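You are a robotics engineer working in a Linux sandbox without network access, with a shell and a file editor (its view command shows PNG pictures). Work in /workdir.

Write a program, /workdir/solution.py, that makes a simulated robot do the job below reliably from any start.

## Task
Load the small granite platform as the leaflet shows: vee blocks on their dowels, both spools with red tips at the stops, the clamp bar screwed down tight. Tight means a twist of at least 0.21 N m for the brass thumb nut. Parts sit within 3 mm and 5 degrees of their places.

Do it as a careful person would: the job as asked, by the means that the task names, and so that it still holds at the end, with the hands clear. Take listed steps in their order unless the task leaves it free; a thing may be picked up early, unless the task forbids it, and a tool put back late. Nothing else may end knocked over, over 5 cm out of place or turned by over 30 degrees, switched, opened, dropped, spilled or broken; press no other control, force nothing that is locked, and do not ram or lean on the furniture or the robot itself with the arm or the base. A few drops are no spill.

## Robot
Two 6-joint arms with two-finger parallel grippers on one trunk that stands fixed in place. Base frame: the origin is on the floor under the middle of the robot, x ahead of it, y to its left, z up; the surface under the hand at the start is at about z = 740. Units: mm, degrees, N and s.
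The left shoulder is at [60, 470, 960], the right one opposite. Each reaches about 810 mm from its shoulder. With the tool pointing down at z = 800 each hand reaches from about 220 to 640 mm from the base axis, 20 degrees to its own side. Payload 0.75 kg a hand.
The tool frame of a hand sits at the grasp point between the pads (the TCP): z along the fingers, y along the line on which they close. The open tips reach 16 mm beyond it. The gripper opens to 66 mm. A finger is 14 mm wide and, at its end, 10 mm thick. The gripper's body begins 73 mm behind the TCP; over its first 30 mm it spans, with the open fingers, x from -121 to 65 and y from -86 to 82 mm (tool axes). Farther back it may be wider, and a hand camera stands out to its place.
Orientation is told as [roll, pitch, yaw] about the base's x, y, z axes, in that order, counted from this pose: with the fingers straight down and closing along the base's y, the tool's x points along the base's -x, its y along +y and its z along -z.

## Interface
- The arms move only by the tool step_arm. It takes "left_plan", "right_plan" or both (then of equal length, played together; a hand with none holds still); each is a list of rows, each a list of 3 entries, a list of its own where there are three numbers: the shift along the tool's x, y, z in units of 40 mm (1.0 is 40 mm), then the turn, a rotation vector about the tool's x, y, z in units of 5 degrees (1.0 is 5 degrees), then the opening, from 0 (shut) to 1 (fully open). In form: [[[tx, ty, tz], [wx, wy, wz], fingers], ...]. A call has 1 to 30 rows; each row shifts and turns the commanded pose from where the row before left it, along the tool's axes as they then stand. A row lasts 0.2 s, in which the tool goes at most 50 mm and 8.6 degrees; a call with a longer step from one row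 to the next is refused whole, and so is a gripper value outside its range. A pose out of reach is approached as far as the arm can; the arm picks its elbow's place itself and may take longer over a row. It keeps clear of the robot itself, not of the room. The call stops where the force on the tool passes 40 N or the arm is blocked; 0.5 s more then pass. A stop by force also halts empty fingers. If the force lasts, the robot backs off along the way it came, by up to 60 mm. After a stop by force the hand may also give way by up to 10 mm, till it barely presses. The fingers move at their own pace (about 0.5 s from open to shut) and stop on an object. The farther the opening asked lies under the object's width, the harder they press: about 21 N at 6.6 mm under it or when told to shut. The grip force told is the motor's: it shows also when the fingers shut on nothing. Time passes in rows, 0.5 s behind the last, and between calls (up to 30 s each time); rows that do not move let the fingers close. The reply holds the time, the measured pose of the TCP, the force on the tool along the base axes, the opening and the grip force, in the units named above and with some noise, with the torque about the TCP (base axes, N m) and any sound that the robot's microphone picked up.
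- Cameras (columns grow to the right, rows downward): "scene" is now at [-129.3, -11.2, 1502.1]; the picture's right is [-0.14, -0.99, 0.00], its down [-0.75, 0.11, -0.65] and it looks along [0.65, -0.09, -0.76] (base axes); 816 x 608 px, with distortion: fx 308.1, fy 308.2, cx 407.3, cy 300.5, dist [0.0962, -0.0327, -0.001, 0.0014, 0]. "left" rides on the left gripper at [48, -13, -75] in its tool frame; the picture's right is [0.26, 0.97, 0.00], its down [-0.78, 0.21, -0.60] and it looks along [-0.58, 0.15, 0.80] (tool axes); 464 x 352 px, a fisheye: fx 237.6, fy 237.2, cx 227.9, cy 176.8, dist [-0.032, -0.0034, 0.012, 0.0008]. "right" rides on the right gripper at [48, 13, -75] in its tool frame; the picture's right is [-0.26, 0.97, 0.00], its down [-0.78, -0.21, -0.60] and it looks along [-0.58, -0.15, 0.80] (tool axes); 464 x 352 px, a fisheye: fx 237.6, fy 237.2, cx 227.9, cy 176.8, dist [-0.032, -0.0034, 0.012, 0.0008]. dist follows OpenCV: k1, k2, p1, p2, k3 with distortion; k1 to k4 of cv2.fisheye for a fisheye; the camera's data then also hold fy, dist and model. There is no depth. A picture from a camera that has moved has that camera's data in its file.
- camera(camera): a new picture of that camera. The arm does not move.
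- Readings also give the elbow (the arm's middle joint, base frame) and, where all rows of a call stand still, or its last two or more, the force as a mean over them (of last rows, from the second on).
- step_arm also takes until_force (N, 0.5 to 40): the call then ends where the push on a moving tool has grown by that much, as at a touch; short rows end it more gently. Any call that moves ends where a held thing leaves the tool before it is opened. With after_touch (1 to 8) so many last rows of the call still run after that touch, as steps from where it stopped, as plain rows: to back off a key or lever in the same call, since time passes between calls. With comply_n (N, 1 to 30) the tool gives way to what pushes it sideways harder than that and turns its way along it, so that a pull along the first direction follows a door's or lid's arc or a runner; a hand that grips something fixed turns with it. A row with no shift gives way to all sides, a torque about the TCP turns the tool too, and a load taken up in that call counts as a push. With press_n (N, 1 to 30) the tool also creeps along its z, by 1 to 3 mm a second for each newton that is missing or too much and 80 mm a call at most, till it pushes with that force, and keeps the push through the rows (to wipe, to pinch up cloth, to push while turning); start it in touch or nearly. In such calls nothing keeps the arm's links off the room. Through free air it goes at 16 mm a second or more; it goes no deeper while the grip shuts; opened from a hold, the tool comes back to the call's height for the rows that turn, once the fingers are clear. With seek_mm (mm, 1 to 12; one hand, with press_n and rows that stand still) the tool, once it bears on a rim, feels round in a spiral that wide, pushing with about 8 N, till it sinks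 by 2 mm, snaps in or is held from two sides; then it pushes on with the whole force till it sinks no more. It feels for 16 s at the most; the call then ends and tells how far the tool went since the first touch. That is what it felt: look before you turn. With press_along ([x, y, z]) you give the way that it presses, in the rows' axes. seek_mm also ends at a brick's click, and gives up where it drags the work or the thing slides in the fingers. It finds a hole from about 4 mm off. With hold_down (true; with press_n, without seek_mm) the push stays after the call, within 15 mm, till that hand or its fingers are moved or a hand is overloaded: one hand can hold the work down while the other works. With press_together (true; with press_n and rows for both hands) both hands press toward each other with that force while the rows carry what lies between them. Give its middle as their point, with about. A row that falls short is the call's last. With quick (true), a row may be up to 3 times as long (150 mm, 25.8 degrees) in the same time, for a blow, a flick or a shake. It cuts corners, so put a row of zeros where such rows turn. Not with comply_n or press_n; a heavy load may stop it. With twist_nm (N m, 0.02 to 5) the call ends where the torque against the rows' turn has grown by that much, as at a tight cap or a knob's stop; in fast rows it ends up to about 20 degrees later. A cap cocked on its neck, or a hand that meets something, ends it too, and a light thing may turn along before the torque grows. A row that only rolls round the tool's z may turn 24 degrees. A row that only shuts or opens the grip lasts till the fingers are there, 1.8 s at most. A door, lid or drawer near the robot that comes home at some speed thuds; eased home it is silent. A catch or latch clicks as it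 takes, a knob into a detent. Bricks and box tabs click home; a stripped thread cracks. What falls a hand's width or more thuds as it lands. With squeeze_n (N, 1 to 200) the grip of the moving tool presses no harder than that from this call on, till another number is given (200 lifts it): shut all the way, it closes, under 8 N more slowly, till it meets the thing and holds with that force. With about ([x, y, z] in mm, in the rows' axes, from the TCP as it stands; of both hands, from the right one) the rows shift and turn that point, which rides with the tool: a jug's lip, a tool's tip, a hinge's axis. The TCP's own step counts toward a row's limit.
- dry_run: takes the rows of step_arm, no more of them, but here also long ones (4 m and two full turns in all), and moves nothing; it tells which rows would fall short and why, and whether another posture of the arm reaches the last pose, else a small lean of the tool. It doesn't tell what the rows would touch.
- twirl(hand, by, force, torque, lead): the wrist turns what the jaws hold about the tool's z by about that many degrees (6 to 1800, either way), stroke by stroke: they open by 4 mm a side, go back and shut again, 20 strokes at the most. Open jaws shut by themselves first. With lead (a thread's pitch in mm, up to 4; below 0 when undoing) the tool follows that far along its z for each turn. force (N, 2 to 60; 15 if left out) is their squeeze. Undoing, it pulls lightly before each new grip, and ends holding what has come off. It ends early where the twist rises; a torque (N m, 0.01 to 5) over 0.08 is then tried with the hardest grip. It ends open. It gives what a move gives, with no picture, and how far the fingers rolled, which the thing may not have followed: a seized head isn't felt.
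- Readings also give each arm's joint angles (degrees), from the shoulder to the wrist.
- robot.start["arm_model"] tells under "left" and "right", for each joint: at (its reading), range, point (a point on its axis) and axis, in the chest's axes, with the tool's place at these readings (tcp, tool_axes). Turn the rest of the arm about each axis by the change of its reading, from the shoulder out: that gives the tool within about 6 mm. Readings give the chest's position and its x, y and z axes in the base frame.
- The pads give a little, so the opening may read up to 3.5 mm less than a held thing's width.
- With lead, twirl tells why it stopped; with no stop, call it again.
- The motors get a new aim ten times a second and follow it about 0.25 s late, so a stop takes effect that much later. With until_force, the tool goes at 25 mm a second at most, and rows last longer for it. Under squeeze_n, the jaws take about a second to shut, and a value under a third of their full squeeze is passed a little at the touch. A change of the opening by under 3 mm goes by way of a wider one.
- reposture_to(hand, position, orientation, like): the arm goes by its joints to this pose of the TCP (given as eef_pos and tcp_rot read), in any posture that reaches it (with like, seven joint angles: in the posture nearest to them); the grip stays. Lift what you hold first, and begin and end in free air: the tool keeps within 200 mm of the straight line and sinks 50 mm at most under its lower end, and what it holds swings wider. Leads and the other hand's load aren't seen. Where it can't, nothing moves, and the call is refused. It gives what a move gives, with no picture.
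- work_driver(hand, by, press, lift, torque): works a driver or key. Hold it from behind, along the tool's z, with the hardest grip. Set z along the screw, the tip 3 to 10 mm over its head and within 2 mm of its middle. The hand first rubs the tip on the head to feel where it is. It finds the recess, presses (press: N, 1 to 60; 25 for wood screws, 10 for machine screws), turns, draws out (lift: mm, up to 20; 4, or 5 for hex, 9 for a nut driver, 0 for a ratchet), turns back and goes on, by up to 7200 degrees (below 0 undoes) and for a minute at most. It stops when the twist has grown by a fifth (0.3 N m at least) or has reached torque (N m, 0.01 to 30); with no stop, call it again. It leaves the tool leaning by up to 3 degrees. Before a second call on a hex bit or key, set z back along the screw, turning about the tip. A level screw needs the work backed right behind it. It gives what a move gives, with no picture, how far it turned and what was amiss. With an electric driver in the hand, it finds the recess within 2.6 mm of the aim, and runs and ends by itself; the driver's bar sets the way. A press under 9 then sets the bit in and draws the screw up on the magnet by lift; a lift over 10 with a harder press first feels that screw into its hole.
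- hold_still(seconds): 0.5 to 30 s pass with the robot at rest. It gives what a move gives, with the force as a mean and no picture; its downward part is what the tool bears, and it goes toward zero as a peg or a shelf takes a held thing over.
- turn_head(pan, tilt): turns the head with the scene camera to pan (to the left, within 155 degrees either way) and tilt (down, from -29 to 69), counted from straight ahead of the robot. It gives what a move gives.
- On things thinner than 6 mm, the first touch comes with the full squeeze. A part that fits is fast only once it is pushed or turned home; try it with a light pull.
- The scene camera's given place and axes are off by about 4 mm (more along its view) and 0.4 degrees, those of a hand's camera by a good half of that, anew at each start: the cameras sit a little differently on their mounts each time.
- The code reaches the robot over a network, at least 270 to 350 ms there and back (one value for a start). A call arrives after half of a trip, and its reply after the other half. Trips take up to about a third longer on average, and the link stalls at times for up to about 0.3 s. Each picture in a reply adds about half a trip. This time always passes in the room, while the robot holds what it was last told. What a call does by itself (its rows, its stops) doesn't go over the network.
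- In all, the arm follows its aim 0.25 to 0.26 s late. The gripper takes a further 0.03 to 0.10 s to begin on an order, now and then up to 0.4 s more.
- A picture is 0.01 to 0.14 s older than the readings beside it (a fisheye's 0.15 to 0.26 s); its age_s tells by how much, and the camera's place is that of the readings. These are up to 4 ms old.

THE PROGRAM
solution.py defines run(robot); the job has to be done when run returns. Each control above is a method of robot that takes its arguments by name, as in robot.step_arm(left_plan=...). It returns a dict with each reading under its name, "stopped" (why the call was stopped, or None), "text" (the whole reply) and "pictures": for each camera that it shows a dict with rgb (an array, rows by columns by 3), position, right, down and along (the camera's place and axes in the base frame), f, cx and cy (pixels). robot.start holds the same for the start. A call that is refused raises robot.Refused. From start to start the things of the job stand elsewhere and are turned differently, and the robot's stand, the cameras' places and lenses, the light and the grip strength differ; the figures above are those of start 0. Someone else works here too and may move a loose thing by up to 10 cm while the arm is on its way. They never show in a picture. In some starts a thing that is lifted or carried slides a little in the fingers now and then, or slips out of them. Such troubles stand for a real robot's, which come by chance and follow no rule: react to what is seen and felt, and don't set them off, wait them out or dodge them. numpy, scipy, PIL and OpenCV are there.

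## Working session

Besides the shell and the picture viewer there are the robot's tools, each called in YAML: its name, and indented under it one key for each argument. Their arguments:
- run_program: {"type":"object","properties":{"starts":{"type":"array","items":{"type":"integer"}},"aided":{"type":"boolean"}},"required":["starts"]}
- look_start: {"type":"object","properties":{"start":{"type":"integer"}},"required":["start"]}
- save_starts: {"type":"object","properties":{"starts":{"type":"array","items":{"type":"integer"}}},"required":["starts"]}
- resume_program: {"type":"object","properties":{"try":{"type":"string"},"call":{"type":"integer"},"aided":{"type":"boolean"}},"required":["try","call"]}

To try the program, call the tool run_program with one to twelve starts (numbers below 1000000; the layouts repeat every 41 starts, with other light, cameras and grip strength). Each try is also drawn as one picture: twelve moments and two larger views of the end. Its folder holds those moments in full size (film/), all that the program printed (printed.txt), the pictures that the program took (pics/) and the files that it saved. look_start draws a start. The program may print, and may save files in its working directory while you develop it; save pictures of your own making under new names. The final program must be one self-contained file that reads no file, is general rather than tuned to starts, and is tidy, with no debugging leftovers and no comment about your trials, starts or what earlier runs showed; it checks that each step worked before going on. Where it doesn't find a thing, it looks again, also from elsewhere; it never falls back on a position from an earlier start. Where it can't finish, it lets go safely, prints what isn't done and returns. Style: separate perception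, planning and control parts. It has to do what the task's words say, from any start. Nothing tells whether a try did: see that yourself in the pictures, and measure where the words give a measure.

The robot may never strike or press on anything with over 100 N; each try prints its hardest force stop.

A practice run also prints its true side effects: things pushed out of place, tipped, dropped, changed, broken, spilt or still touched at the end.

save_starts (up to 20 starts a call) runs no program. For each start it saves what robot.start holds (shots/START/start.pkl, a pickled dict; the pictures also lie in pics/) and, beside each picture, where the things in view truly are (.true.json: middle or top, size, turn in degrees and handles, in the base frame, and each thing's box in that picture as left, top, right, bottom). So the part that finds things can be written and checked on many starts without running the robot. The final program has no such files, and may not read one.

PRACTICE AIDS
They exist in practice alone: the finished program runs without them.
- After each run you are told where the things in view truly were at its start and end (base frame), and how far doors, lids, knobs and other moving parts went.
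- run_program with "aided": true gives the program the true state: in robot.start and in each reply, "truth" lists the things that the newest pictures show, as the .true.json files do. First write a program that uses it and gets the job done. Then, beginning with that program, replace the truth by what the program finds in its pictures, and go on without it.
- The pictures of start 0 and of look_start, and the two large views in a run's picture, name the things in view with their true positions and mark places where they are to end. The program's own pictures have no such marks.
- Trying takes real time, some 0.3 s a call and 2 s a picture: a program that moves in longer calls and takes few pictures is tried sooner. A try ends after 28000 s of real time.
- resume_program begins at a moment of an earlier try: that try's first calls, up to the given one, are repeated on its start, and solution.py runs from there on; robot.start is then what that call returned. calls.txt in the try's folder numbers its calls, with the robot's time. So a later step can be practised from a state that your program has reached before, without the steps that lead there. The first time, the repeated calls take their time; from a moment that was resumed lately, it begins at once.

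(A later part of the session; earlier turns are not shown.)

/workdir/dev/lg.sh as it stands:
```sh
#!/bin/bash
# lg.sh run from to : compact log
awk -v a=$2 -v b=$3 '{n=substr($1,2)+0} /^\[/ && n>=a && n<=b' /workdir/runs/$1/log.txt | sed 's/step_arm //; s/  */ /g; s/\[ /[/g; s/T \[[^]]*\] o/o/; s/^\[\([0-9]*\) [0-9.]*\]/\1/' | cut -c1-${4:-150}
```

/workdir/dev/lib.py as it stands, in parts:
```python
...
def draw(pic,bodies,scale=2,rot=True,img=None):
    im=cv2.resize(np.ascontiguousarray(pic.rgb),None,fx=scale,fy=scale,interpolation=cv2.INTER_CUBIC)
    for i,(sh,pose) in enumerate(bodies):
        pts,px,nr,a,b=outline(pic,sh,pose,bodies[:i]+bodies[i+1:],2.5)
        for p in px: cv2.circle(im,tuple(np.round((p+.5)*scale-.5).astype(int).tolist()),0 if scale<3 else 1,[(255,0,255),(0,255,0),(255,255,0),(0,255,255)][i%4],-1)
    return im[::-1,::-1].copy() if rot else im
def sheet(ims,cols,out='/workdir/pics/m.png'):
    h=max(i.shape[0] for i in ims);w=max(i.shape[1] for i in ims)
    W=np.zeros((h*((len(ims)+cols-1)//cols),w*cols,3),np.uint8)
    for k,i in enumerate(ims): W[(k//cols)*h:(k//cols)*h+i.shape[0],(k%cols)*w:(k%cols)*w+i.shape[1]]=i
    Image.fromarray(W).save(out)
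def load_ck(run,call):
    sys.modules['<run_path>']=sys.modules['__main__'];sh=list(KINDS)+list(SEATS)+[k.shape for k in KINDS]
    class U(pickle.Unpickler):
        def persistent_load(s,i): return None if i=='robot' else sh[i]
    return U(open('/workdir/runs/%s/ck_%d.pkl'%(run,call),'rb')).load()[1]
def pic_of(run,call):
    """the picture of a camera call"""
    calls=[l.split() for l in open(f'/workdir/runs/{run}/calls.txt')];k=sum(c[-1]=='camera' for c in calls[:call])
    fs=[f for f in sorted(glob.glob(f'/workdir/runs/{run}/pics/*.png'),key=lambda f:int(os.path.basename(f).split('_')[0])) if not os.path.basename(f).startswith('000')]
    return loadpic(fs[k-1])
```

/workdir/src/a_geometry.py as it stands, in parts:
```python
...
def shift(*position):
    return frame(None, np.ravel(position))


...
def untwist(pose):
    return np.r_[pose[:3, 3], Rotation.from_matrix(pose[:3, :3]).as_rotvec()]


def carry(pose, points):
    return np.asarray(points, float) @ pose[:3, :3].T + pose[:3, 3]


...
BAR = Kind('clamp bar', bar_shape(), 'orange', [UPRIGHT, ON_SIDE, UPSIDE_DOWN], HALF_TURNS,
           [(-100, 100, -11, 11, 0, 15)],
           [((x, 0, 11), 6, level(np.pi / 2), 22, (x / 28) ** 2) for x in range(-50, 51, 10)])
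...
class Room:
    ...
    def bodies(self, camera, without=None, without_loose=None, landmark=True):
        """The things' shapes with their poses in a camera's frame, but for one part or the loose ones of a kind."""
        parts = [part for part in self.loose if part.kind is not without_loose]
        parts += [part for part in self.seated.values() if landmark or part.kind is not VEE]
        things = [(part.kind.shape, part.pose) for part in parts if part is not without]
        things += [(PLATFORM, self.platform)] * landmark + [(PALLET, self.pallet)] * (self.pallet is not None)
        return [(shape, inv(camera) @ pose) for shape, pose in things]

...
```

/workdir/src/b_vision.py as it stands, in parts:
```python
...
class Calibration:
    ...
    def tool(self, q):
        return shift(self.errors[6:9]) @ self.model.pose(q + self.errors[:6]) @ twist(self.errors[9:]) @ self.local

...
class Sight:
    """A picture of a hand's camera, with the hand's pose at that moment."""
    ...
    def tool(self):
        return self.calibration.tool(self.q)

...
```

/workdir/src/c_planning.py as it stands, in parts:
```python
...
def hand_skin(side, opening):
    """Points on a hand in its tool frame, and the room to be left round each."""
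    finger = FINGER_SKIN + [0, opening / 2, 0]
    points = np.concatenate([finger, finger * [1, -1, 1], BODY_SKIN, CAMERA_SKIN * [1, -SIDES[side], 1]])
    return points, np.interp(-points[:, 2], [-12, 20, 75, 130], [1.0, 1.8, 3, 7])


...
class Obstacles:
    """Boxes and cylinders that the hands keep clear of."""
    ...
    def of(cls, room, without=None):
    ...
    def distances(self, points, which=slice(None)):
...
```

```bash
cd /workdir && dev/lg.sh 023_start0 15 60 210 | grep -v stock | head -70; ls runs/023_start0 | head -50; cat dev/mont.py
```

```text
15 . right 25 [468.1 -152.8 940.2] F [8.9 4.9 -0.2] o 66.0 0.0 
16 calibrate right True [-0.2 -0.1 0.1 0.7 2.2 -1.6] [7.7 4. -1.1 -0.7 0.1 0.4]
17 . right 16 [449.6 -49.2 951.4] F [-2. -2.2 1.2] o 66.0 0.0 
18 calibrate right True [-0.3 0.1 -0.2 0.7 2.3 -1.6] [6.7 3. -0.9 -0.7 -0. 0.6]
18 CHECKPOINT step
19 . right 8 [277. 121.3 861.9] F [-2.1 -3.2 2.2] o 66.0 0.1 
20 found vee block 1.0 133 [303.9 148.3 755. ] [303.6 147.8 755. ] [0. -0. 1. 740.]
20 found vee block 0.9 104 [376.5 91. 755. ] [377. 91.9 754. ] [-0. 0. 1. 739.]
20 found vee block 0.87 60 [347.7 321.7 755. ] [348.3 320.8 754.9] [0. 0. 1. 739.9]
20 leg vee block right 6 330 far left vee block 2.6
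21 . right 10 [299.6 131.1 817.1] F [-0.2 1.1 2.9] o 66.0 0.1 
22 . right 1 [300. 130.5 815.4] F [0.7 2.2 2.3] o 50.2 0.1 
23 pick vee block 20 share 0.95 178 [-0.2 0.2 -0.2] [-0.1 0.1 -0.1] [0.1 0.2 0.2]
24 . right 3 [300.6 141.3 798.3] F [-5.3 -10.6 2.3] o 50.2 0.0 
25 pick vee block 0 share 0.94 202 [0. 0. 0.2] [0. -0.2 -0. ] [0. 0.1 0.1]
26 . right 3 [301.4 146.9 779.3] F [-5.7 -12.1 2.4] o 50.2 0.0 
27 . right 1 [300. 144. 772.8] F [2.4 3.2 1.6] o 50.2 0.0 
28 . right 1 [300.2 146.6 777.4] F [2.1 4.2 -4.5] o 50.2 0.0 
29 . right 3 [299.3 148.3 780.1] F [2.1 3.9 0.4] o 35.7 20.8 
29 gripped 35.7 of 36.7 20.8
30 . right 3 [298.8 147.2 791.5] F [2.2 3.5 -6. ] o 35.7 20.3 
31 held 35.7 moved [0.7 -0.1 0.8] [-0.2 -0.5 -0.4] F [2.2 3.5 -6. ]
32 . right 6 [295.3 144.1 944.8] F [0.9 1.3 -5.5] o 35.7 21.3 
32 TRUE {name: blue vee block, centre: [300, 141, 920], yaw: 158, tilt: 1}
33 . right 11 [525.7 2.9 951.5] F [-0.7 -0.3 -4.2] o 35.7 20.9 
33 TRUE {name: blue vee block, centre: [533, -3, 925], yaw: 90, tilt: 1}
34 . right 4 [526. 3.9 878.6] F [0. 1.2 -1.4] o 0.0 15.9 stopped in row 4 (right hand): the held thing left the tool; the commanded pose is now the measured one 
34 TRUE {name: blue vee block, centre: [513, 19, 817], yaw: -5, tilt: 90}
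34 SETBACK the right hand stopped: stopped in row 4 (right hand): the held thing left the tool; the commanded pose is now the measured one
35 . right 19 [289.3 -429.6 1013.3] F [4.4 2.1 0.6] o 0.0 15.7 
36 survey [('vee block', [352.0, 319.0, 755.0], 1), ('vee block', [479.0, 179.0, 755.0], 1), ('vee block', [382.0, 91.0, 755.0], 1), ('vee block', [516.0, 20.0, 817.0], 0), ('spool', [348.0, -17.0, 803.0], 1), 
36 CHECKPOINT step
36 SETBACK no grip on the vee block was found
37 survey [('vee block', [352.0, 319.0, 755.0], 1), ('vee block', [479.0, 179.0, 755.0], 1), ('vee block', [382.0, 91.0, 755.0], 1), ('vee block', [516.0, 20.0, 817.0], 0), ('spool', [348.0, -15.0, 803.0], 1), 
37 CHECKPOINT step
37 SETBACK no grip on the vee block was found
38 survey [('vee block', [352.0, 319.0, 755.0], 1), ('vee block', [479.0, 179.0, 755.0], 1), ('vee block', [382.0, 91.0, 755.0], 1), ('vee block', [518.0, 20.0, 817.0], 0), ('spool', [348.0, -15.0, 803.0], 1), 
38 CHECKPOINT step
38 SETBACK no grip on the vee block was found
39 survey [('vee block', [352.0, 319.0, 755.0], 1), ('vee block', [479.0, 179.0, 755.0], 1), ('vee block', [382.0, 91.0, 755.0], 1), ('vee block', [517.0, 20.0, 817.0], 0), ('spool', [348.0, -17.0, 803.0], 1), 
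39 CHECKPOINT step
39 SETBACK no grip on the vee block was found
40 survey [('vee block', [352.0, 319.0, 755.0], 1), ('vee block', [479.0, 179.0, 755.0], 1), ('vee block', [382.0, 91.0, 755.0], 1), ('vee block', [516.0, 20.0, 817.0], 0), ('spool', [348.0, -15.0, 803.0], 1), 
40 CHECKPOINT step
40 SETBACK no grip on the vee block was found
41 survey [('vee block', [352.0, 319.0, 755.0], 1), ('vee block', [479.0, 179.0, 755.0], 1), ('vee block', [381.0, 91.0, 755.0], 1), ('vee block', [516.0, 20.0, 817.0], 0), ('spool', [348.0, -15.0, 803.0], 1), 
41 CHECKPOINT step
41 SETBACK no grip on the vee block was found
42 survey [('vee block', [352.0, 319.0, 755.0], 1), ('vee block', [479.0, 179.0, 755.0], 1), ('vee block', [382.0, 91.0, 755.0], 1), ('vee block', [516.0, 20.0, 817.0], 0), ('spool', [348.0, -15.0, 803.0], 1), 
42 CHECKPOINT step
42 SETBACK no grip on the vee block was found
43 survey [('vee block', [352.0, 319.0, 755.0], 1), ('vee block', [479.0, 179.0, 755.0], 1), ('vee block', [382.0, 91.0, 755.0], 1), ('vee block', [516.0, 20.0, 817.0], 0), ('spool', [348.0, -15.0, 803.0], 1), 
43 CHECKPOINT step
43 SETBACK no grip on the vee block was found
44 survey [('vee block', [352.0, 319.0, 755.0], 1), ('vee block', [479.0, 179.0, 755.0], 1), ('vee block', [382.0, 91.0, 755.0], 1), ('vee block', [516.0, 20.0, 817.0], 0), ('spool', [348.0, -15.0, 803.0], 1), 
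44 CHECKPOINT step
44 SETBACK no grip on the vee block was found
c0002_left.jpg
c0004_right.jpg
c0005_scene.jpg
c0007_left.jpg
c0009_left.jpg
c0011_left.jpg
c0014_right.jpg
c0016_right.jpg
c0018_right.jpg
c0020_right.jpg
c0023_right.jpg
c0025_right.jpg
c0031_right.jpg
c0036_scene.jpg
c0037_scene.jpg
c0038_scene.jpg
c0039_scene.jpg
c0040_scene.jpg
c0041_scene.jpg
c0042_scene.jpg
c0043_scene.jpg
c0044_scene.jpg
calls.txt
ck_18.pkl
ck_36.pkl
ck_37.pkl
ck_38.pkl
ck_39.pkl
ck_40.pkl
ck_41.pkl
ck_42.pkl
ck_43.pkl
ck_44.pkl
film
film.png
log.txt
pics
printed.txt
solution.py
import sys
from PIL import Image, ImageDraw
def mont(files,out,cols=3,scale=1.4,rot=True):
    ims=[Image.open(f).convert('RGB') for f in files]
    if rot: ims=[i.rotate(180) for i in ims]
    w,h=int(ims[0].width*scale),int(ims[0].height*scale)
    W=Image.new('RGB',(w*cols,h*((len(ims)+cols-1)//cols)))
    for k,i in enumerate(ims):
        i=i.resize((w,h),Image.LANCZOS); ImageDraw.Draw(i).text((3,3),files[k].split('/')[-1],fill=(255,255,0))
        W.paste(i,((k%cols)*w,(k//cols)*h))
    W.save(out)
if __name__=='__main__':
    mont(sys.argv[4:],'/workdir/pics/m.png',int(sys.argv[1]),float(sys.argv[2]),sys.argv[3]=='1')
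```

View /workdir/runs/023_start0/film.png

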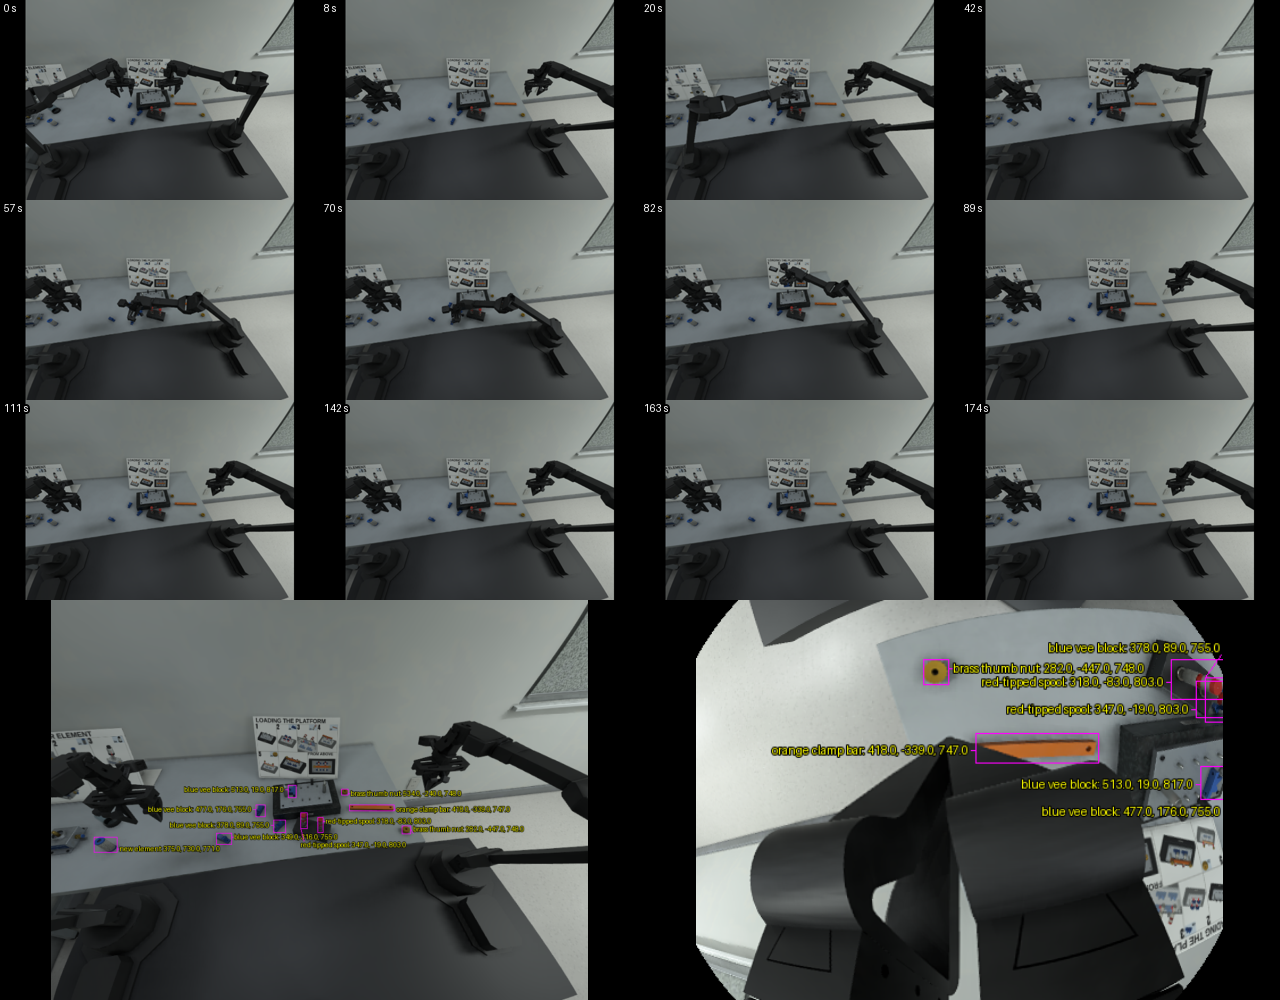

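```bash
cd /workdir && dev/lg.sh 023_start13 80 760 170 | grep -E "SETBACK|leg |TRUE.*vee|found|gripped|filled|survey" | cut -c1-170 | head -120
```

```text
83 found vee block 0.93 112 [498.1 238.7 755. ] [498.4 239.7 755.2] [0. 0. 1. 740.2]
83 found vee block 0.91 90 [597.8 196.2 755. ] [598. 196.4 754.7] [-0. -0. 1. 739.7]
83 leg vee block left 0 340 near left vee block 0.4
90 TRUE {name: blue vee block, centre: [494, 234, 755], yaw: 46, tilt: 0}
90 gripped 31.5 of 32.0 32.7
91 TRUE {name: blue vee block, centre: [495, 235, 769], yaw: 46, tilt: 0}
93 TRUE {name: blue vee block, centre: [510, 215, 749], yaw: 49, tilt: 90}
93 SETBACK the left hand stopped: stopped in row 6 (left hand): the held thing left the tool; the commanded pose is now the measured one
95 survey [('vee block', [515.0, 220.0, 749.0], 0), ('vee block', [601.0, 198.0, 755.0], 1), ('spool', [384.0, -0.0, 803.0], 1), ('spool', [384.0, 71.0, 803.0], 1), ('cla
100 found vee block 0.82 107 [598.7 196. 755. ] [597.1 196.2 755.5] [0. -0. 1. 740.5]
100 leg vee block left 4 335 near left vee block 1.7
101 TRUE {name: blue vee block, centre: [680, 235, 755], yaw: 113, tilt: 0}
102 TRUE {name: blue vee block, centre: [682, 236, 755], yaw: 113, tilt: 0}
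103 SETBACK the vee block is not where it was
105 survey [('vee block', [690.0, 240.0, 755.0], 1), ('vee block', [515.0, 220.0, 749.0], 0), ('spool', [384.0, -0.0, 803.0], 1), ('spool', [384.0, 71.0, 803.0], 1), ('cl
110 found vee block 0.92 116 [687.2 238.7 755. ] [686.9 239. 755.4] [-0. 0. 1. 740.4]
110 leg vee block left 5 330 near left vee block 2.6
118 TRUE {name: blue vee block, centre: [683, 236, 755], yaw: 113, tilt: 0}
118 gripped 35.6 of 36.7 32.2
119 TRUE {name: blue vee block, centre: [683, 236, 766], yaw: 113, tilt: 0}
120 TRUE {name: blue vee block, centre: [683, 236, 767], yaw: 113, tilt: 0}
121 TRUE {name: blue vee block, centre: [683, 239, 913], yaw: 113, tilt: 0}
122 TRUE {name: blue vee block, centre: [506, 48, 923], yaw: 90, tilt: 1}
123 TRUE {name: blue vee block, centre: [437, 45, 758], yaw: 93, tilt: 92}
124 TRUE {name: blue vee block, centre: [438, 33, 762], yaw: 77, tilt: 124}
124 SETBACK the vee block is not in the fingers
125 TRUE {name: blue vee block, centre: [438, 32, 762], yaw: 77, tilt: 123}
145 survey [('vee block', [515.0, 220.0, 749.0], 0), ('vee block', [456.0, 37.0, 755.0], 1), ('spool', [385.0, -0.0, 803.0], 1), ('spool', [383.0, 69.0, 803.0], 1), ('cla
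150 found vee block 0.67 83 [513.8 218.4 748.7] [513.4 219.2 748.8] [0. 1. 0. 748.7]
150 leg vee block left 0 265 None 0.9
157 TRUE {name: blue vee block, centre: [509, 214, 749], yaw: 47, tilt: 90}
157 gripped 31.5 of 32.0 32.9
158 TRUE {name: blue vee block, centre: [509, 214, 763], yaw: 47, tilt: 90}
160 TRUE {name: blue vee block, centre: [576, 394, 786], yaw: 83, tilt: 92}
161 TRUE {name: blue vee block, centre: [577, 397, 771], yaw: 83, tilt: 92}
163 TRUE {name: blue vee block, centre: [575, 394, 756], yaw: 83, tilt: 92}
164 TRUE {name: blue vee block, centre: [576, 394, 750], yaw: 83, tilt: 92}
165 TRUE {name: blue vee block, centre: [577, 394, 750], yaw: 83, tilt: 92}
168 TRUE {name: blue vee block, centre: [577, 394, 749], yaw: 83, tilt: 90}
171 found vee block 0.99 121 [583.5 397.2 748.7] [582.9 397.7 749.2] [0. 1. 0. 749.]
171 leg vee block left 0 270 None 0.2
181 gripped 31.4 of 32.0 32.9
182 TRUE {name: blue vee block, centre: [579, 395, 764], yaw: 83, tilt: 90}
184 TRUE {name: blue vee block, centre: [577, 395, 770], yaw: 83, tilt: 92}
185 TRUE {name: blue vee block, centre: [577, 395, 769], yaw: 83, tilt: 92}
186 TRUE {name: blue vee block, centre: [575, 395, 755], yaw: 83, tilt: 92}
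187 TRUE {name: blue vee block, centre: [576, 395, 750], yaw: 83, tilt: 92}
188 TRUE {name: blue vee block, centre: [577, 395, 749], yaw: 83, tilt: 92}
190 TRUE {name: blue vee block, centre: [578, 395, 749], yaw: 83, tilt: 92}
191 TRUE {name: blue vee block, centre: [578, 395, 749], yaw: 83, tilt: 90}
194 found vee block 0.98 121 [584.3 397.9 748.7] [583.8 398.4 749.2] [0. 1. 0. 749.]
194 leg vee block left 0 270 None 0.2
201 TRUE {name: blue vee block, centre: [578, 395, 749], yaw: 82, tilt: 90}
201 gripped 31.2 of 32.0 32.7
202 TRUE {name: blue vee block, centre: [578, 394, 760], yaw: 82, tilt: 90}
203 TRUE {name: blue vee block, centre: [578, 394, 762], yaw: 82, tilt: 90}
204 TRUE {name: blue vee block, centre: [575, 395, 768], yaw: 83, tilt: 92}
206 TRUE {name: blue vee block, centre: [575, 395, 756], yaw: 83, tilt: 92}
207 TRUE {name: blue vee block, centre: [577, 395, 750], yaw: 83, tilt: 92}
208 TRUE {name: blue vee block, centre: [577, 394, 750], yaw: 83, tilt: 92}
209 TRUE {name: blue vee block, centre: [578, 394, 750], yaw: 83, tilt: 92}
210 TRUE {name: blue vee block, centre: [578, 394, 749], yaw: 83, tilt: 90}
213 found vee block 0.98 121 [584.1 397.3 748.7] [583.5 397.8 749.2] [0. 1. 0. 749.1]
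213 leg vee block left 0 270 None 0.2
220 gripped 31.4 of 32.0 32.3
221 TRUE {name: blue vee block, centre: [579, 395, 762], yaw: 83, tilt: 90}
222 TRUE {name: blue vee block, centre: [579, 395, 763], yaw: 83, tilt: 90}
223 TRUE {name: blue vee block, centre: [577, 395, 771], yaw: 83, tilt: 92}
225 TRUE {name: blue vee block, centre: [576, 394, 754], yaw: 83, tilt: 93}
226 TRUE {name: blue vee block, centre: [575, 394, 750], yaw: 83, tilt: 92}
228 TRUE {name: blue vee block, centre: [576, 394, 750], yaw: 83, tilt: 92}
230 TRUE {name: blue vee block, centre: [576, 394, 749], yaw: 83, tilt: 90}
231 SETBACK the vee block does not get to its seat
233 survey [('vee block', [584.0, 400.0, 749.0], 0), ('vee block', [455.0, 37.0, 755.0], 1), ('spool', [385.0, -0.0, 803.0], 1), ('spool', [383.0, 71.0, 803.0], 1), ('cla
238 found vee block 1.0 126 [582.3 397.1 748.7] [581.7 397.6 749.6] [0. 1. 0. 749.4]
238 leg vee block left 1 250 None 1.6
245 TRUE {name: blue vee block, centre: [577, 394, 749], yaw: 83, tilt: 90}
245 gripped 31.5 of 32.0 32.2
246 TRUE {name: blue vee block, centre: [576, 393, 761], yaw: 83, tilt: 90}
248 TRUE {name: blue vee block, centre: [576, 395, 768], yaw: 82, tilt: 92}
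249 TRUE {name: blue vee block, centre: [576, 395, 769], yaw: 82, tilt: 92}
250 TRUE {name: blue vee block, centre: [577, 394, 758], yaw: 83, tilt: 91}
251 TRUE {name: blue vee block, centre: [577, 394, 750], yaw: 82, tilt: 92}
252 TRUE {name: blue vee block, centre: [578, 394, 750], yaw: 82, tilt: 92}
253 TRUE {name: blue vee block, centre: [580, 393, 749], yaw: 82, tilt: 91}
254 TRUE {name: blue vee block, centre: [581, 393, 749], yaw: 82, tilt: 91}
255 TRUE {name: blue vee block, centre: [581, 394, 749], yaw: 83, tilt: 90}
258 found vee block 1.0 123 [586.9 397.8 748.7] [586.6 397.3 749.4] [0. 1. 0. 749.2]
258 leg vee block left 1 250 None 1.6
268 TRUE {name: blue vee block, centre: [581, 393, 749], yaw: 82, tilt: 90}
268 gripped 31.4 of 32.0 32.6
269 TRUE {name: blue vee block, centre: [579, 392, 763], yaw: 82, tilt: 90}
271 TRUE {name: blue vee block, centre: [576, 393, 767], yaw: 82, tilt: 92}
272 TRUE {name: blue vee block, centre: [576, 393, 768], yaw: 82, tilt: 92}
273 TRUE {name: blue vee block, centre: [577, 395, 759], yaw: 82, tilt: 92}
274 TRUE {name: blue vee block, centre: [577, 394, 750], yaw: 83, tilt: 92}
275 TRUE {name: blue vee block, centre: [578, 394, 750], yaw: 83, tilt: 91}
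276 TRUE {name: blue vee block, centre: [580, 393, 749], yaw: 83, tilt: 91}
278 TRUE {name: blue vee block, centre: [580, 393, 749], yaw: 83, tilt: 90}
281 found vee block 0.98 120 [585.7 397.6 748.7] [585.2 397. 750.1] [0. 1. 0. 749.7]
281 leg vee block left 1 250 None 1.7
288 TRUE {name: blue vee block, centre: [580, 394, 749], yaw: 84, tilt: 90}
288 gripped 31.0 of 32.0 32.3
289 TRUE {name: blue vee block, centre: [579, 393, 762], yaw: 83, tilt: 90}
291 TRUE {name: blue vee block, centre: [575, 395, 768], yaw: 83, tilt: 92}
293 TRUE {name: blue vee block, centre: [576, 396, 756], yaw: 83, tilt: 92}
294 TRUE {name: blue vee block, centre: [577, 394, 750], yaw: 82, tilt: 92}
295 TRUE {name: blue vee block, centre: [578, 394, 750], yaw: 82, tilt: 92}
296 TRUE {name: blue vee block, centre: [580, 394, 749], yaw: 82, tilt: 91}
297 TRUE {name: blue vee block, centre: [580, 393, 749], yaw: 82, tilt: 91}
298 TRUE {name: blue vee block, centre: [581, 394, 749], yaw: 82, tilt: 90}
301 found vee block 0.98 122 [586.5 396.3 748.7] [585.8 397.1 750.2] [0. 1. 0. 749.8]
301 leg vee block left 1 250 None 1.7
309 TRUE {name: blue vee block, centre: [581, 392, 749], yaw: 80, tilt: 90}
309 gripped 31.4 of 32.0 32.9
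310 TRUE {name: blue vee block, centre: [580, 391, 762], yaw: 80, tilt: 90}
311 TRUE {name: blue vee block, centre: [580, 391, 763], yaw: 80, tilt: 90}
312 TRUE {name: blue vee block, centre: [576, 395, 768], yaw: 82, tilt: 92}
313 TRUE {name: blue vee block, centre: [576, 395, 769], yaw: 82, tilt: 92}
314 TRUE {name: blue vee block, centre: [577, 397, 756], yaw: 83, tilt: 92}
```

```bash
cd /workdir && dev/lg.sh 023_start7 246 330 170 | grep -v stock | grep -v -E "TRUE.*(vee|spool|nut)" | head -100
```

```text
246 seat right spool 0.69 173 249 [-0.1 -0.3 0.2] [-0.1 0.3 0.1] [0.2 0.1 0.3] True
246 filled right spool
246 CHECKPOINT step
247 . left 10 [505.4 117.8 930.6] F [11.5 -10. 0.2] o 66.1 0.1 
248 seat far left vee block 0.99 68 69 [-0.1 0. 0.5] [0. 0.6 -0.2] [0.5 0.1 0.6] True
248 seat far right vee block 0.87 48 55 [-0.7 -0.5 1.7] [-0. 0.9 0.1] [0.7 0.4 0.8] True
248 seat near left vee block 0.82 79 96 [0.1 -0. 0.1] [-0.1 -0.6 -0. ] [0.2 0.1 0.5] True
248 seat near right vee block 0.79 64 81 [-0. -0.2 1.3] [0.3 -0.6 0.6] [0.5 0.6 1.1] True
248 seat left spool 0.83 145 174 [-0.6 0.1 0.4] [-0.1 0.4 -0.3] [0.2 0.1 0.4] True
248 seat right spool 0.81 129 159 [-0.3 -0.3 0. ] [0.2 -0.5 -0.1] [0.2 0.2 0.4] True
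248 CHECKPOINT step
249 . left 5 [405.2 41.7 852.6] F [-9. 12. 0.] o 66.1 0.0 
250 found clamp bar 0.66 142 [411.7 42. 747.5] [411.2 42.5 748. ] [0. -0. 1. 740.5]
250 leg clamp bar left 6 0 None 3.2
251 . left 30 [413.1 51.6 815.7] F [8.4 -11.6 -2.4] o 66.1 0.0 
252 . left 6 [413.1 53.3 810.1] F [6.6 -7.8 -3.4] o 66.1 0.0 
253 . left 1 [413. 53.3 810.2] F [7.6 -9. -2.7] o 30.0 0.0 
254 pick clamp bar 20 share 1.0 138 [0.5 -1.3 0.7] [0.1 0.1 -0.1] [0.1 0.6 0.4]
255 . left 4 [417.4 51.9 785. ] F [-7. 9.2 2.6] o 30.0 0.2 
256 pick clamp bar 0 share 1.0 139 [0.2 0. -0.3] [-0.2 0. -0. ] [0.1 0.5 0.3]
257 . left 3 [419.5 51.7 769.3] F [-0.7 -1.7 14.9] o 29.2 0.0 
258 . left 1 [419.6 50.7 769.7] F [-10.4 13.7 11.3] o 29.5 0.1 
259 . left 1 [420.1 50.2 769.6] F [-2.5 2.8 12.7] o 29.5 0.0 
260 . left 1 [420.3 49.9 769. ] F [-1.6 0.9 21.2] o 29.5 0.2 
261 . left 3 [418.3 47.5 771.4] F [-3.1 1.8 17.6] o 0.1 17.1 
261 TRUE {name: orange clamp bar, centre: [432, 47, 748], yaw: 95, tilt: 2}
261 gripped 0.1 of 22 17.1
261 SETBACK the grip on the clamp bar is not as planned
262 . left 1 [418.3 47.4 771.4] F [-3.5 6.6 16.5] o 0.1 17.5 
262 TRUE {name: orange clamp bar, centre: [432, 47, 748], yaw: 95, tilt: 1}
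263 . left 1 [420.5 47. 770.4] F [1.6 -1.3 12.1] o 8.4 1.1 
263 TRUE {name: orange clamp bar, centre: [433, 47, 747], yaw: 95, tilt: 0}
264 . left 6 [412. 50.6 801.9] F [1.6 -0.6 -4.4] o 8.1 0.1 
265 . left 17 [295.4 427.7 1008.9] F [7.1 -1.3 1.6] o 8.1 0.1 
266 survey [('clamp bar', [425.0, 41.0, 748.0], 1), ('thumb nut', [417.0, -223.0, 749.0], 1), ('thumb nut', [576.0, -130.0, 749.0], 1)] [327.3 71.4]
266 CHECKPOINT step
267 . left 13 [502.3 120.7 927.3] F [-9.5 7. -0.7] o 66.0 0.1 
268 seat far left vee block 0.96 64 67 [-0. -0. 0.4] [-0.1 0.7 -0.2] [0.5 0.1 0.6] True
268 seat far right vee block 0.79 46 58 [-0.3 -0.7 1.4] [-0.3 0.8 0.5] [0.7 0.4 0.8] True
268 seat near left vee block 0.85 82 96 [0. 0. 0.1] [-0.2 -0.4 -0.1] [0.2 0.1 0.5] True
268 seat near right vee block 0.97 32 33 [-0. -0.1 0.5] [1.1 -0.2 0.9] [0.5 0.7 1.2] True
268 seat left spool 0.86 143 167 [-0.6 0.1 0.4] [0.1 0.6 -0.4] [0.2 0.1 0.4] True
268 seat right spool 0.83 126 152 [-0.4 -0.2 0.3] [0.3 -0.2 -0.2] [0.2 0.2 0.4] True
268 CHECKPOINT step
269 . left 8 [415.3 39.5 855.9] F [-9.2 12.7 -0.6] o 66.0 0.1 
270 found clamp bar 0.68 140 [423.4 41.2 747.5] [422.6 42.6 748. ] [0. -0. 1. 740.5]
270 leg clamp bar left 4 350 None 5.9
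271 . left 12 [417.2 47.8 807. ] F [7.1 -10. -3.4] o 66.0 0.1 
272 . left 1 [416.9 47.7 807.3] F [6. -9.5 -3.3] o 30.0 0.1 
273 pick clamp bar 20 share 1.0 123 [0.6 -0.4 -0.9] [-0.1 -0.2 -0.1] [0.2 1. 0.4]
274 . left 4 [421.9 46.6 783.2] F [-5.9 7.9 2.5] o 30.0 0.0 
275 pick clamp bar 0 share 1.0 134 [-0.5 0.1 0.2] [-0.1 0.1 -0. ] [0.2 0.8 0.3]
276 . left 3 [423.5 41.2 768.7] F [-15.9 14.8 12.2] o 28.9 0.1 
277 . left 1 [424. 41. 768.7] F [-21.7 20.2 18. ] o 28.2 0.0 
277 SETBACK the left hand does not get to its place
278 . left 1 [423.7 40.9 768.7] F [-14. 15.1 13.3] o 28.9 0.1 
279 . left 1 [421. 40.8 768.2] F [-16.5 16.4 15.1] o 35.1 0.1 
280 . left 6 [414.9 46.8 808.4] F [6.5 -8. -4. ] o 36.9 0.0 
281 . left 17 [293.7 426.7 1007.3] F [7. -2.1 0.7] o 36.9 0.0 
282 survey [('clamp bar', [425.0, 42.0, 748.0], 1), ('thumb nut', [417.0, -223.0, 749.0], 1), ('thumb nut', [576.0, -130.0, 749.0], 1)] [327.3 71.4]
282 CHECKPOINT step
283 . left 13 [502.2 123. 926.5] F [-9.2 7.5 -1. ] o 65.6 0.0 
284 seat far left vee block 1.0 64 64 [-0.1 0.1 0.4] [0.1 0.9 0.1] [0.5 0.1 0.6] True
284 seat far right vee block 0.77 44 57 [-0.5 -0.9 1.5] [-0.8 1.1 0.2] [0.8 0.4 0.8] True
284 seat near left vee block 0.86 85 99 [0.2 0.1 0. ] [0.2 -0.9 0.2] [0.2 0.1 0.5] True
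284 seat near right vee block 0.87 26 30 [0.2 -0.3 0.2] [0.7 -0.2 0.9] [0.6 0.8 1.4] True
284 seat left spool 0.84 144 172 [-0.6 0.1 0.4] [0.1 0.2 -0.6] [0.2 0.1 0.4] True
284 seat right spool 0.82 125 152 [-0.5 -0.1 0.4] [0.5 -0.2 -0.3] [0.3 0.3 0.4] True
284 CHECKPOINT step
285 . left 8 [418.1 42.5 855.7] F [-10. 12.9 -1.7] o 65.6 0.0 
286 found clamp bar 0.65 134 [423.3 42.3 747.5] [422.5 42.8 748.1] [0. -0. 1. 740.6]
286 leg clamp bar left 6 20 None 7.0
287 . left 30 [420.4 56.6 807.4] F [7.4 -9.2 -2.8] o 65.6 0.0 
288 . left 5 [414.3 63.5 803.1] F [6.4 -8.9 -3.9] o 65.6 0.0 
289 . left 1 [415. 64.5 804.5] F [7.8 -7.9 -4.5] o 29.7 0.0 
290 pick clamp bar 20 share 1.0 163 [0.9 1.3 -2.2] [0.4 -0.8 0.1] [0.1 0.5 0.8]
291 . left 4 [418.8 58.9 778.1] F [-5. 7.4 3.2] o 29.7 0.0 
292 pick clamp bar 0 share 0.98 158 [0.1 -0.5 0. ] [0.1 -0.2 0. ] [0.1 0.4 0.5]
293 . left 3 [420.4 55.3 771.6] F [-5. 4.6 6.7] o 31.0 0.0 stopped in row 3 (left hand): the force on the tool passed its limit at 40 N (the readings are from after the s
293 SETBACK the left hand met something: stopped in row 3 (left hand): the force on the tool passed its limit at 40 N (the readings are from after the stop); the commande
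294 . left 1 [420.7 55.1 772. ] F [-3.5 2.3 -1. ] o 29.9 0.1 
295 . left 1 [417.6 54.5 771.1] F [-7.7 5.9 4.7] o 36.0 0.1 
296 . left 6 [412.9 58.8 826.3] F [5.1 -7.3 -4.3] o 37.8 0.0 
297 . left 16 [288.7 427. 1014.5] F [6.9 -1.6 2.2] o 37.8 0.1 
298 survey [('clamp bar', [425.0, 42.0, 748.0], 1), ('thumb nut', [417.0, -223.0, 749.0], 1), ('thumb nut', [576.0, -130.0, 749.0], 1)] [327.3 71.4]
298 CHECKPOINT step
299 . left 13 [502.5 121.9 930.7] F [-8.9 7.1 -1.1] o 65.6 0.1 
300 seat far left vee block 0.96 65 68 [-0.1 -0. 0.4] [-0.1 0.6 -0.1] [0.5 0.1 0.6] True
300 seat far right vee block 0.95 54 57 [-0.4 -0.7 1.5] [-0.4 1. 0.4] [0.7 0.4 0.7] True
300 seat near left vee block 0.87 84 97 [0.1 0. 0.1] [0. -0.6 0.1] [0.2 0.1 0.5] True
300 seat near right vee block 0.74 55 74 [0.3 -0.6 0.2] [-0.3 -0.7 0.4] [0.6 0.7 1.4] True
300 seat left spool 0.84 143 171 [-0.7 0.1 0.4] [-0. 0.6 -0.7] [0.2 0.1 0.4] True
300 seat right spool 0.79 121 154 [-0.5 -0.2 0.3] [0.2 -0.1 -0.4] [0.3 0.3 0.4] True
300 CHECKPOINT step
301 . left 5 [419.2 38.8 852.8] F [-9.7 12. -0.1] o 65.6 0.0 
302 found clamp bar 0.68 143 [424.1 41.6 750.8] [422.5 42.7 747.7] [0. -0. 1. 740.2]
302 leg clamp bar left 4 350 None 7.4
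303 . left 12 [418.5 50. 808.1] F [6.8 -10.1 -3.1] o 65.6 0.0 
304 . left 1 [418.2 50.4 808.2] F [7.8 -9.1 -3.5] o 30.5 0.1 
305 pick clamp bar 20 share 1.0 119 [0.3 -0.5 -0.9] [-0.1 -0.1 0. ] [0.2 1.1 0.4]
```

```bash
cd /workdir && dev/lg.sh 023_start10 132 380 170 | grep -E "SETBACK|leg |TRUE.*spool|gripped|filled|held" | head -90
```

```text
132 filled near right vee block
134 leg spool left 1 300 None 3.3
143 gripped 21.3 of 22 32.3
144 TRUE {name: red-tipped spool, centre: [340, 128, 831], yaw: -76, tilt: 0}
145 held 21.3 moved [-2.1 0. -0.7] [0.1 0.3 -1.1] F [6.1 -3.1 -6.7]
146 TRUE {name: red-tipped spool, centre: [340, 128, 882], yaw: -75, tilt: 0}
147 TRUE {name: red-tipped spool, centre: [484, 493, 883], yaw: 94, tilt: 90}
148 TRUE {name: red-tipped spool, centre: [486, 491, 775], yaw: 94, tilt: 90}
149 TRUE {name: red-tipped spool, centre: [486, 491, 774], yaw: 94, tilt: 90}
149 held 21.3 moved [0.4 -0.1 -0. ] [0. -0.3 -0.1] F [3.3 0.4 -0.7]
150 TRUE {name: red-tipped spool, centre: [485, 493, 760], yaw: 94, tilt: 90}
151 TRUE {name: red-tipped spool, centre: [485, 494, 754], yaw: 94, tilt: 90}
152 TRUE {name: red-tipped spool, centre: [486, 494, 751], yaw: 94, tilt: 90}
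154 TRUE {name: red-tipped spool, centre: [487, 494, 751], yaw: 94, tilt: 90}
156 TRUE {name: red-tipped spool, centre: [487, 493, 751], yaw: 94, tilt: 90}
159 leg spool left 1 260 left spool 0.1
166 gripped 21.6 of 22 32.8
167 TRUE {name: red-tipped spool, centre: [485, 495, 763], yaw: 94, tilt: 90}
168 SETBACK the spool is not in the fingers
169 TRUE {name: red-tipped spool, centre: [484, 495, 789], yaw: 94, tilt: 91}
171 TRUE {name: red-tipped spool, centre: [508, 493, 774], yaw: 96, tilt: 90}
172 SETBACK the spool is not in the fingers
173 TRUE {name: red-tipped spool, centre: [507, 491, 804], yaw: 96, tilt: 90}
175 TRUE {name: red-tipped spool, centre: [580, 470, 774], yaw: 92, tilt: 90}
176 held 21.6 moved [0.9 -0.4 -1.2] [0. 0.4 -0.2] F [-9.3 0.9 -1.3]
177 TRUE {name: red-tipped spool, centre: [583, 469, 761], yaw: 92, tilt: 90}
178 TRUE {name: red-tipped spool, centre: [582, 470, 754], yaw: 92, tilt: 90}
179 TRUE {name: red-tipped spool, centre: [582, 470, 751], yaw: 92, tilt: 90}
182 TRUE {name: red-tipped spool, centre: [583, 470, 751], yaw: 92, tilt: 90}
193 leg spool left 1 260 left spool 0.1
201 TRUE {name: red-tipped spool, centre: [583, 471, 751], yaw: 92, tilt: 90}
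201 gripped 21.1 of 22 32.8
202 TRUE {name: red-tipped spool, centre: [580, 471, 762], yaw: 93, tilt: 91}
203 held 21.1 moved [2.3 -0.1 -0.9] [-0. 1. -0.3] F [3. -1. -7.1]
204 TRUE {name: red-tipped spool, centre: [580, 471, 906], yaw: 92, tilt: 91}
205 TRUE {name: red-tipped spool, centre: [543, 148, 906], yaw: 90, tilt: 90}
206 TRUE {name: red-tipped spool, centre: [543, 148, 869], yaw: 89, tilt: 90}
207 held 21.1 moved [0.3 0. -0.2] [0.1 -0.3 0.2] F [2.4 -1.7 0.6]
208 TRUE {name: red-tipped spool, centre: [543, 148, 847], yaw: 90, tilt: 90}
209 held 21.1 moved [0.1 -0.1 -0.2] [-0.1 0.4 -0.1] F [1.5 -1.7 0.1]
210 TRUE {name: red-tipped spool, centre: [543, 148, 840], yaw: 90, tilt: 90}
211 held 21.1 moved [0.1 0.1 -0.2] [-0. 0.6 0.2] F [4.3 -4.8 7.6]
212 TRUE {name: red-tipped spool, centre: [547, 149, 841], yaw: 90, tilt: 90}
213 held 21.1 moved [-0.4 0.1 0.6] [0. -0.3 0.1] F [-17.3 8.4 0.1]
214 TRUE {name: red-tipped spool, centre: [547, 148, 840], yaw: 90, tilt: 90}
215 TRUE {name: red-tipped spool, centre: [547, 148, 841], yaw: 90, tilt: 90}
217 filled left spool
219 leg spool left 1 300 None 3.4
230 TRUE {name: red-tipped spool, centre: [358, 60, 803], yaw: -75, tilt: 0}
230 gripped 21.3 of 22 32.9
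231 TRUE {name: red-tipped spool, centre: [358, 60, 829], yaw: -75, tilt: 0}
232 TRUE {name: red-tipped spool, centre: [357, 60, 829], yaw: -75, tilt: 0}
232 held 21.3 moved [-2.2 0.1 -1.1] [0. -0.7 -0.6] F [4. -10.5 -7.7]
233 TRUE {name: red-tipped spool, centre: [357, 60, 904], yaw: -75, tilt: 0}
234 TRUE {name: red-tipped spool, centre: [512, 491, 914], yaw: -89, tilt: 90}
235 TRUE {name: red-tipped spool, centre: [510, 491, 776], yaw: -89, tilt: 90}
236 held 21.3 moved [0.1 -0.3 -0. ] [0. 0.6 -0.3] F [3.8 0.2 0.7]
237 TRUE {name: red-tipped spool, centre: [510, 493, 761], yaw: -89, tilt: 89}
238 TRUE {name: red-tipped spool, centre: [510, 494, 755], yaw: -89, tilt: 89}
239 TRUE {name: red-tipped spool, centre: [510, 494, 751], yaw: -89, tilt: 89}
240 TRUE {name: red-tipped spool, centre: [510, 494, 751], yaw: -89, tilt: 90}
241 TRUE {name: red-tipped spool, centre: [511, 494, 751], yaw: -89, tilt: 90}
243 TRUE {name: red-tipped spool, centre: [511, 487, 751], yaw: -89, tilt: 90}
244 TRUE {name: red-tipped spool, centre: [511, 486, 751], yaw: -89, tilt: 90}
246 leg spool left 1 260 right spool 1.7
253 gripped 21.1 of 22 32.4
254 TRUE {name: red-tipped spool, centre: [512, 487, 764], yaw: -89, tilt: 90}
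255 TRUE {name: red-tipped spool, centre: [512, 487, 765], yaw: -89, tilt: 90}
255 SETBACK the spool is not in the fingers
256 TRUE {name: red-tipped spool, centre: [510, 487, 791], yaw: -89, tilt: 90}
258 TRUE {name: red-tipped spool, centre: [511, 493, 777], yaw: -89, tilt: 90}
259 TRUE {name: red-tipped spool, centre: [511, 493, 775], yaw: -89, tilt: 90}
259 SETBACK the spool is not in the fingers
260 TRUE {name: red-tipped spool, centre: [511, 493, 804], yaw: -89, tilt: 90}
262 TRUE {name: red-tipped spool, centre: [510, 494, 776], yaw: -88, tilt: 89}
263 TRUE {name: red-tipped spool, centre: [510, 495, 775], yaw: -88, tilt: 89}
263 SETBACK the spool is not in the fingers
264 TRUE {name: red-tipped spool, centre: [509, 494, 806], yaw: -88, tilt: 89}
266 TRUE {name: red-tipped spool, centre: [509, 495, 775], yaw: -89, tilt: 89}
267 TRUE {name: red-tipped spool, centre: [509, 495, 774], yaw: -89, tilt: 89}
267 SETBACK the spool is not in the fingers
268 TRUE {name: red-tipped spool, centre: [508, 496, 805], yaw: -89, tilt: 89}
270 TRUE {name: red-tipped spool, centre: [512, 493, 777], yaw: -89, tilt: 89}
271 TRUE {name: red-tipped spool, centre: [508, 494, 768], yaw: -89, tilt: 90}
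272 TRUE {name: red-tipped spool, centre: [508, 494, 765], yaw: -89, tilt: 90}
273 TRUE {name: red-tipped spool, centre: [508, 494, 762], yaw: -89, tilt: 90}
274 TRUE {name: red-tipped spool, centre: [508, 494, 758], yaw: -89, tilt: 90}
275 TRUE {name: red-tipped spool, centre: [507, 494, 756], yaw: -89, tilt: 90}
276 TRUE {name: red-tipped spool, centre: [507, 494, 752], yaw: -89, tilt: 90}
277 TRUE {name: red-tipped spool, centre: [507, 494, 751], yaw: -89, tilt: 90}
```

```bash
cd /workdir && cat > dev/t32.py <<'EOF'
exec(open('/workdir/dev/lib.py').read())
job=load_ck('023_start7',266);room=job.room
print(untwist(room.platform),room.pallet[:3,3],[(p.kind.name,p.middle) for p in room.loose])
hand=job.hands[0]
ims=[]
for call,op in ((256,30),(275,30),(292,30)):
    pic=pic_of('023_start7',call);s=Sight(pic,hand.calibration,op,room)
    print(call,s.tool[:3,3],s.tool[:3,:3].round(2).tolist())
    ims.append(draw(pic,s.covers+room.bodies(s.camera),1.4))
    ob=Obstacles.of(room,without=[p for p in room.loose if p.kind is BAR][0])
    for d in (14,17,20):
        t=s.tool@shift(0,0,d);pts,m=hand_skin('left',op);P=carry(t,pts);D=ob.distances(P)
        k=np.unravel_index(D.argmin(),D.shape);print(d,t[:3,3],D.min().round(1),ob.placed[k[0]][1],pts[k[1]], 'slab',D[1].min().round(1),pts[D[1].argmin()],'plate',D[2].min().round(1))
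sheet(ims,3)
EOF
python3 dev/t32.py; grep -m3 -n "orange" runs/023_start7/log.txt | cut -c1-200; grep -m2 "granite" runs/023_start7/log.txt | cut -c1-200
```

```text
[534.61 106.15 808.    -0.     0.     0.  ] [327.3   71.41 740.  ] [('clamp bar', array([425.35,  41.39, 747.51])), ('thumb nut', array([ 417.11, -223.42,  748.51])), ('thumb nut', array([ 576.  , -130.08,  748.51]))]
256 [408.3   53.89 782.75] [[0.1, -0.98, 0.15], [-1.0, -0.1, 0.03], [-0.01, -0.15, -0.99]]
14 [410.42  54.25 768.92] 5.9 (-90, 90, -150, 150, -68, -12) [ 15.86 -30.78 -22.6 ] slab 5.9 [ 15.86 -30.78 -22.6 ] plate 21.8
17 [410.87  54.33 765.95] 5.0 (-90, 90, -150, 150, -68, -12) [ 13.88 -31.75 -25.1 ] slab 5.0 [ 13.88 -31.75 -25.1 ] plate 20.9
20 [411.32  54.41 762.99] 4.1 (-90, 90, -150, 150, -68, -12) [ 14.65 -34.   -30.89] slab 4.1 [ 14.65 -34.   -30.89] plate 20.3
275 [415.18  51.91 780.38] [[-0.03, 0.95, 0.31], [0.99, 0.08, -0.15], [-0.16, 0.3, -0.94]]
14 [419.5   49.87 767.22] 3.0 (-90, 90, -150, 150, -68, -12) [ -3.23  30.25 -21.24] slab 3.0 [ -3.23  30.25 -21.24] plate 22.3
17 [420.43  49.43 764.41] 1.9 (-90, 90, -150, 150, -68, -12) [ -6.76  31.   -23.17] slab 1.9 [ -6.76  31.   -23.17] plate 20.9
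20 [421.35  48.99 761.59] 0.6 (-90, 90, -150, 150, -68, -12) [-15.29  31.   -23.17] slab 0.6 [-15.29  31.   -23.17] plate 19.6
292 [414.9   63.69 775.74] [[-0.03, -0.95, 0.32], [-0.95, -0.07, -0.3], [0.31, -0.31, -0.9]]
14 [419.33  59.43 763.16] 2.8 (-90, 90, -150, 150, -68, -12) [-15.29 -31.   -23.17] slab 2.8 [-15.29 -31.   -23.17] plate 21.3
17 [420.28  58.52 760.47] 1.2 (-2000, 2000, -2000, 2000, -400, -68) [-1.5 16.  15.4] slab 1.3 [-19.42 -35.5  -34.74] plate 20.3
20 [421.23  57.61 757.77] -1.5 (-2000, 2000, -2000, 2000, -400, -68) [-1.5 16.  15.4] slab 0.2 [-19.42 -35.5  -34.74] plate 19.4
546:[261 581.8]         TRUE {name: orange clamp bar, centre: [432, 47, 748], yaw: 95, tilt: 2}
550:[262 582.8]         TRUE {name: orange clamp bar, centre: [432, 47, 748], yaw: 95, tilt: 1}
552:[263 584.0]         TRUE {name: orange clamp bar, centre: [433, 47, 747], yaw: 95, tilt: 0}
```

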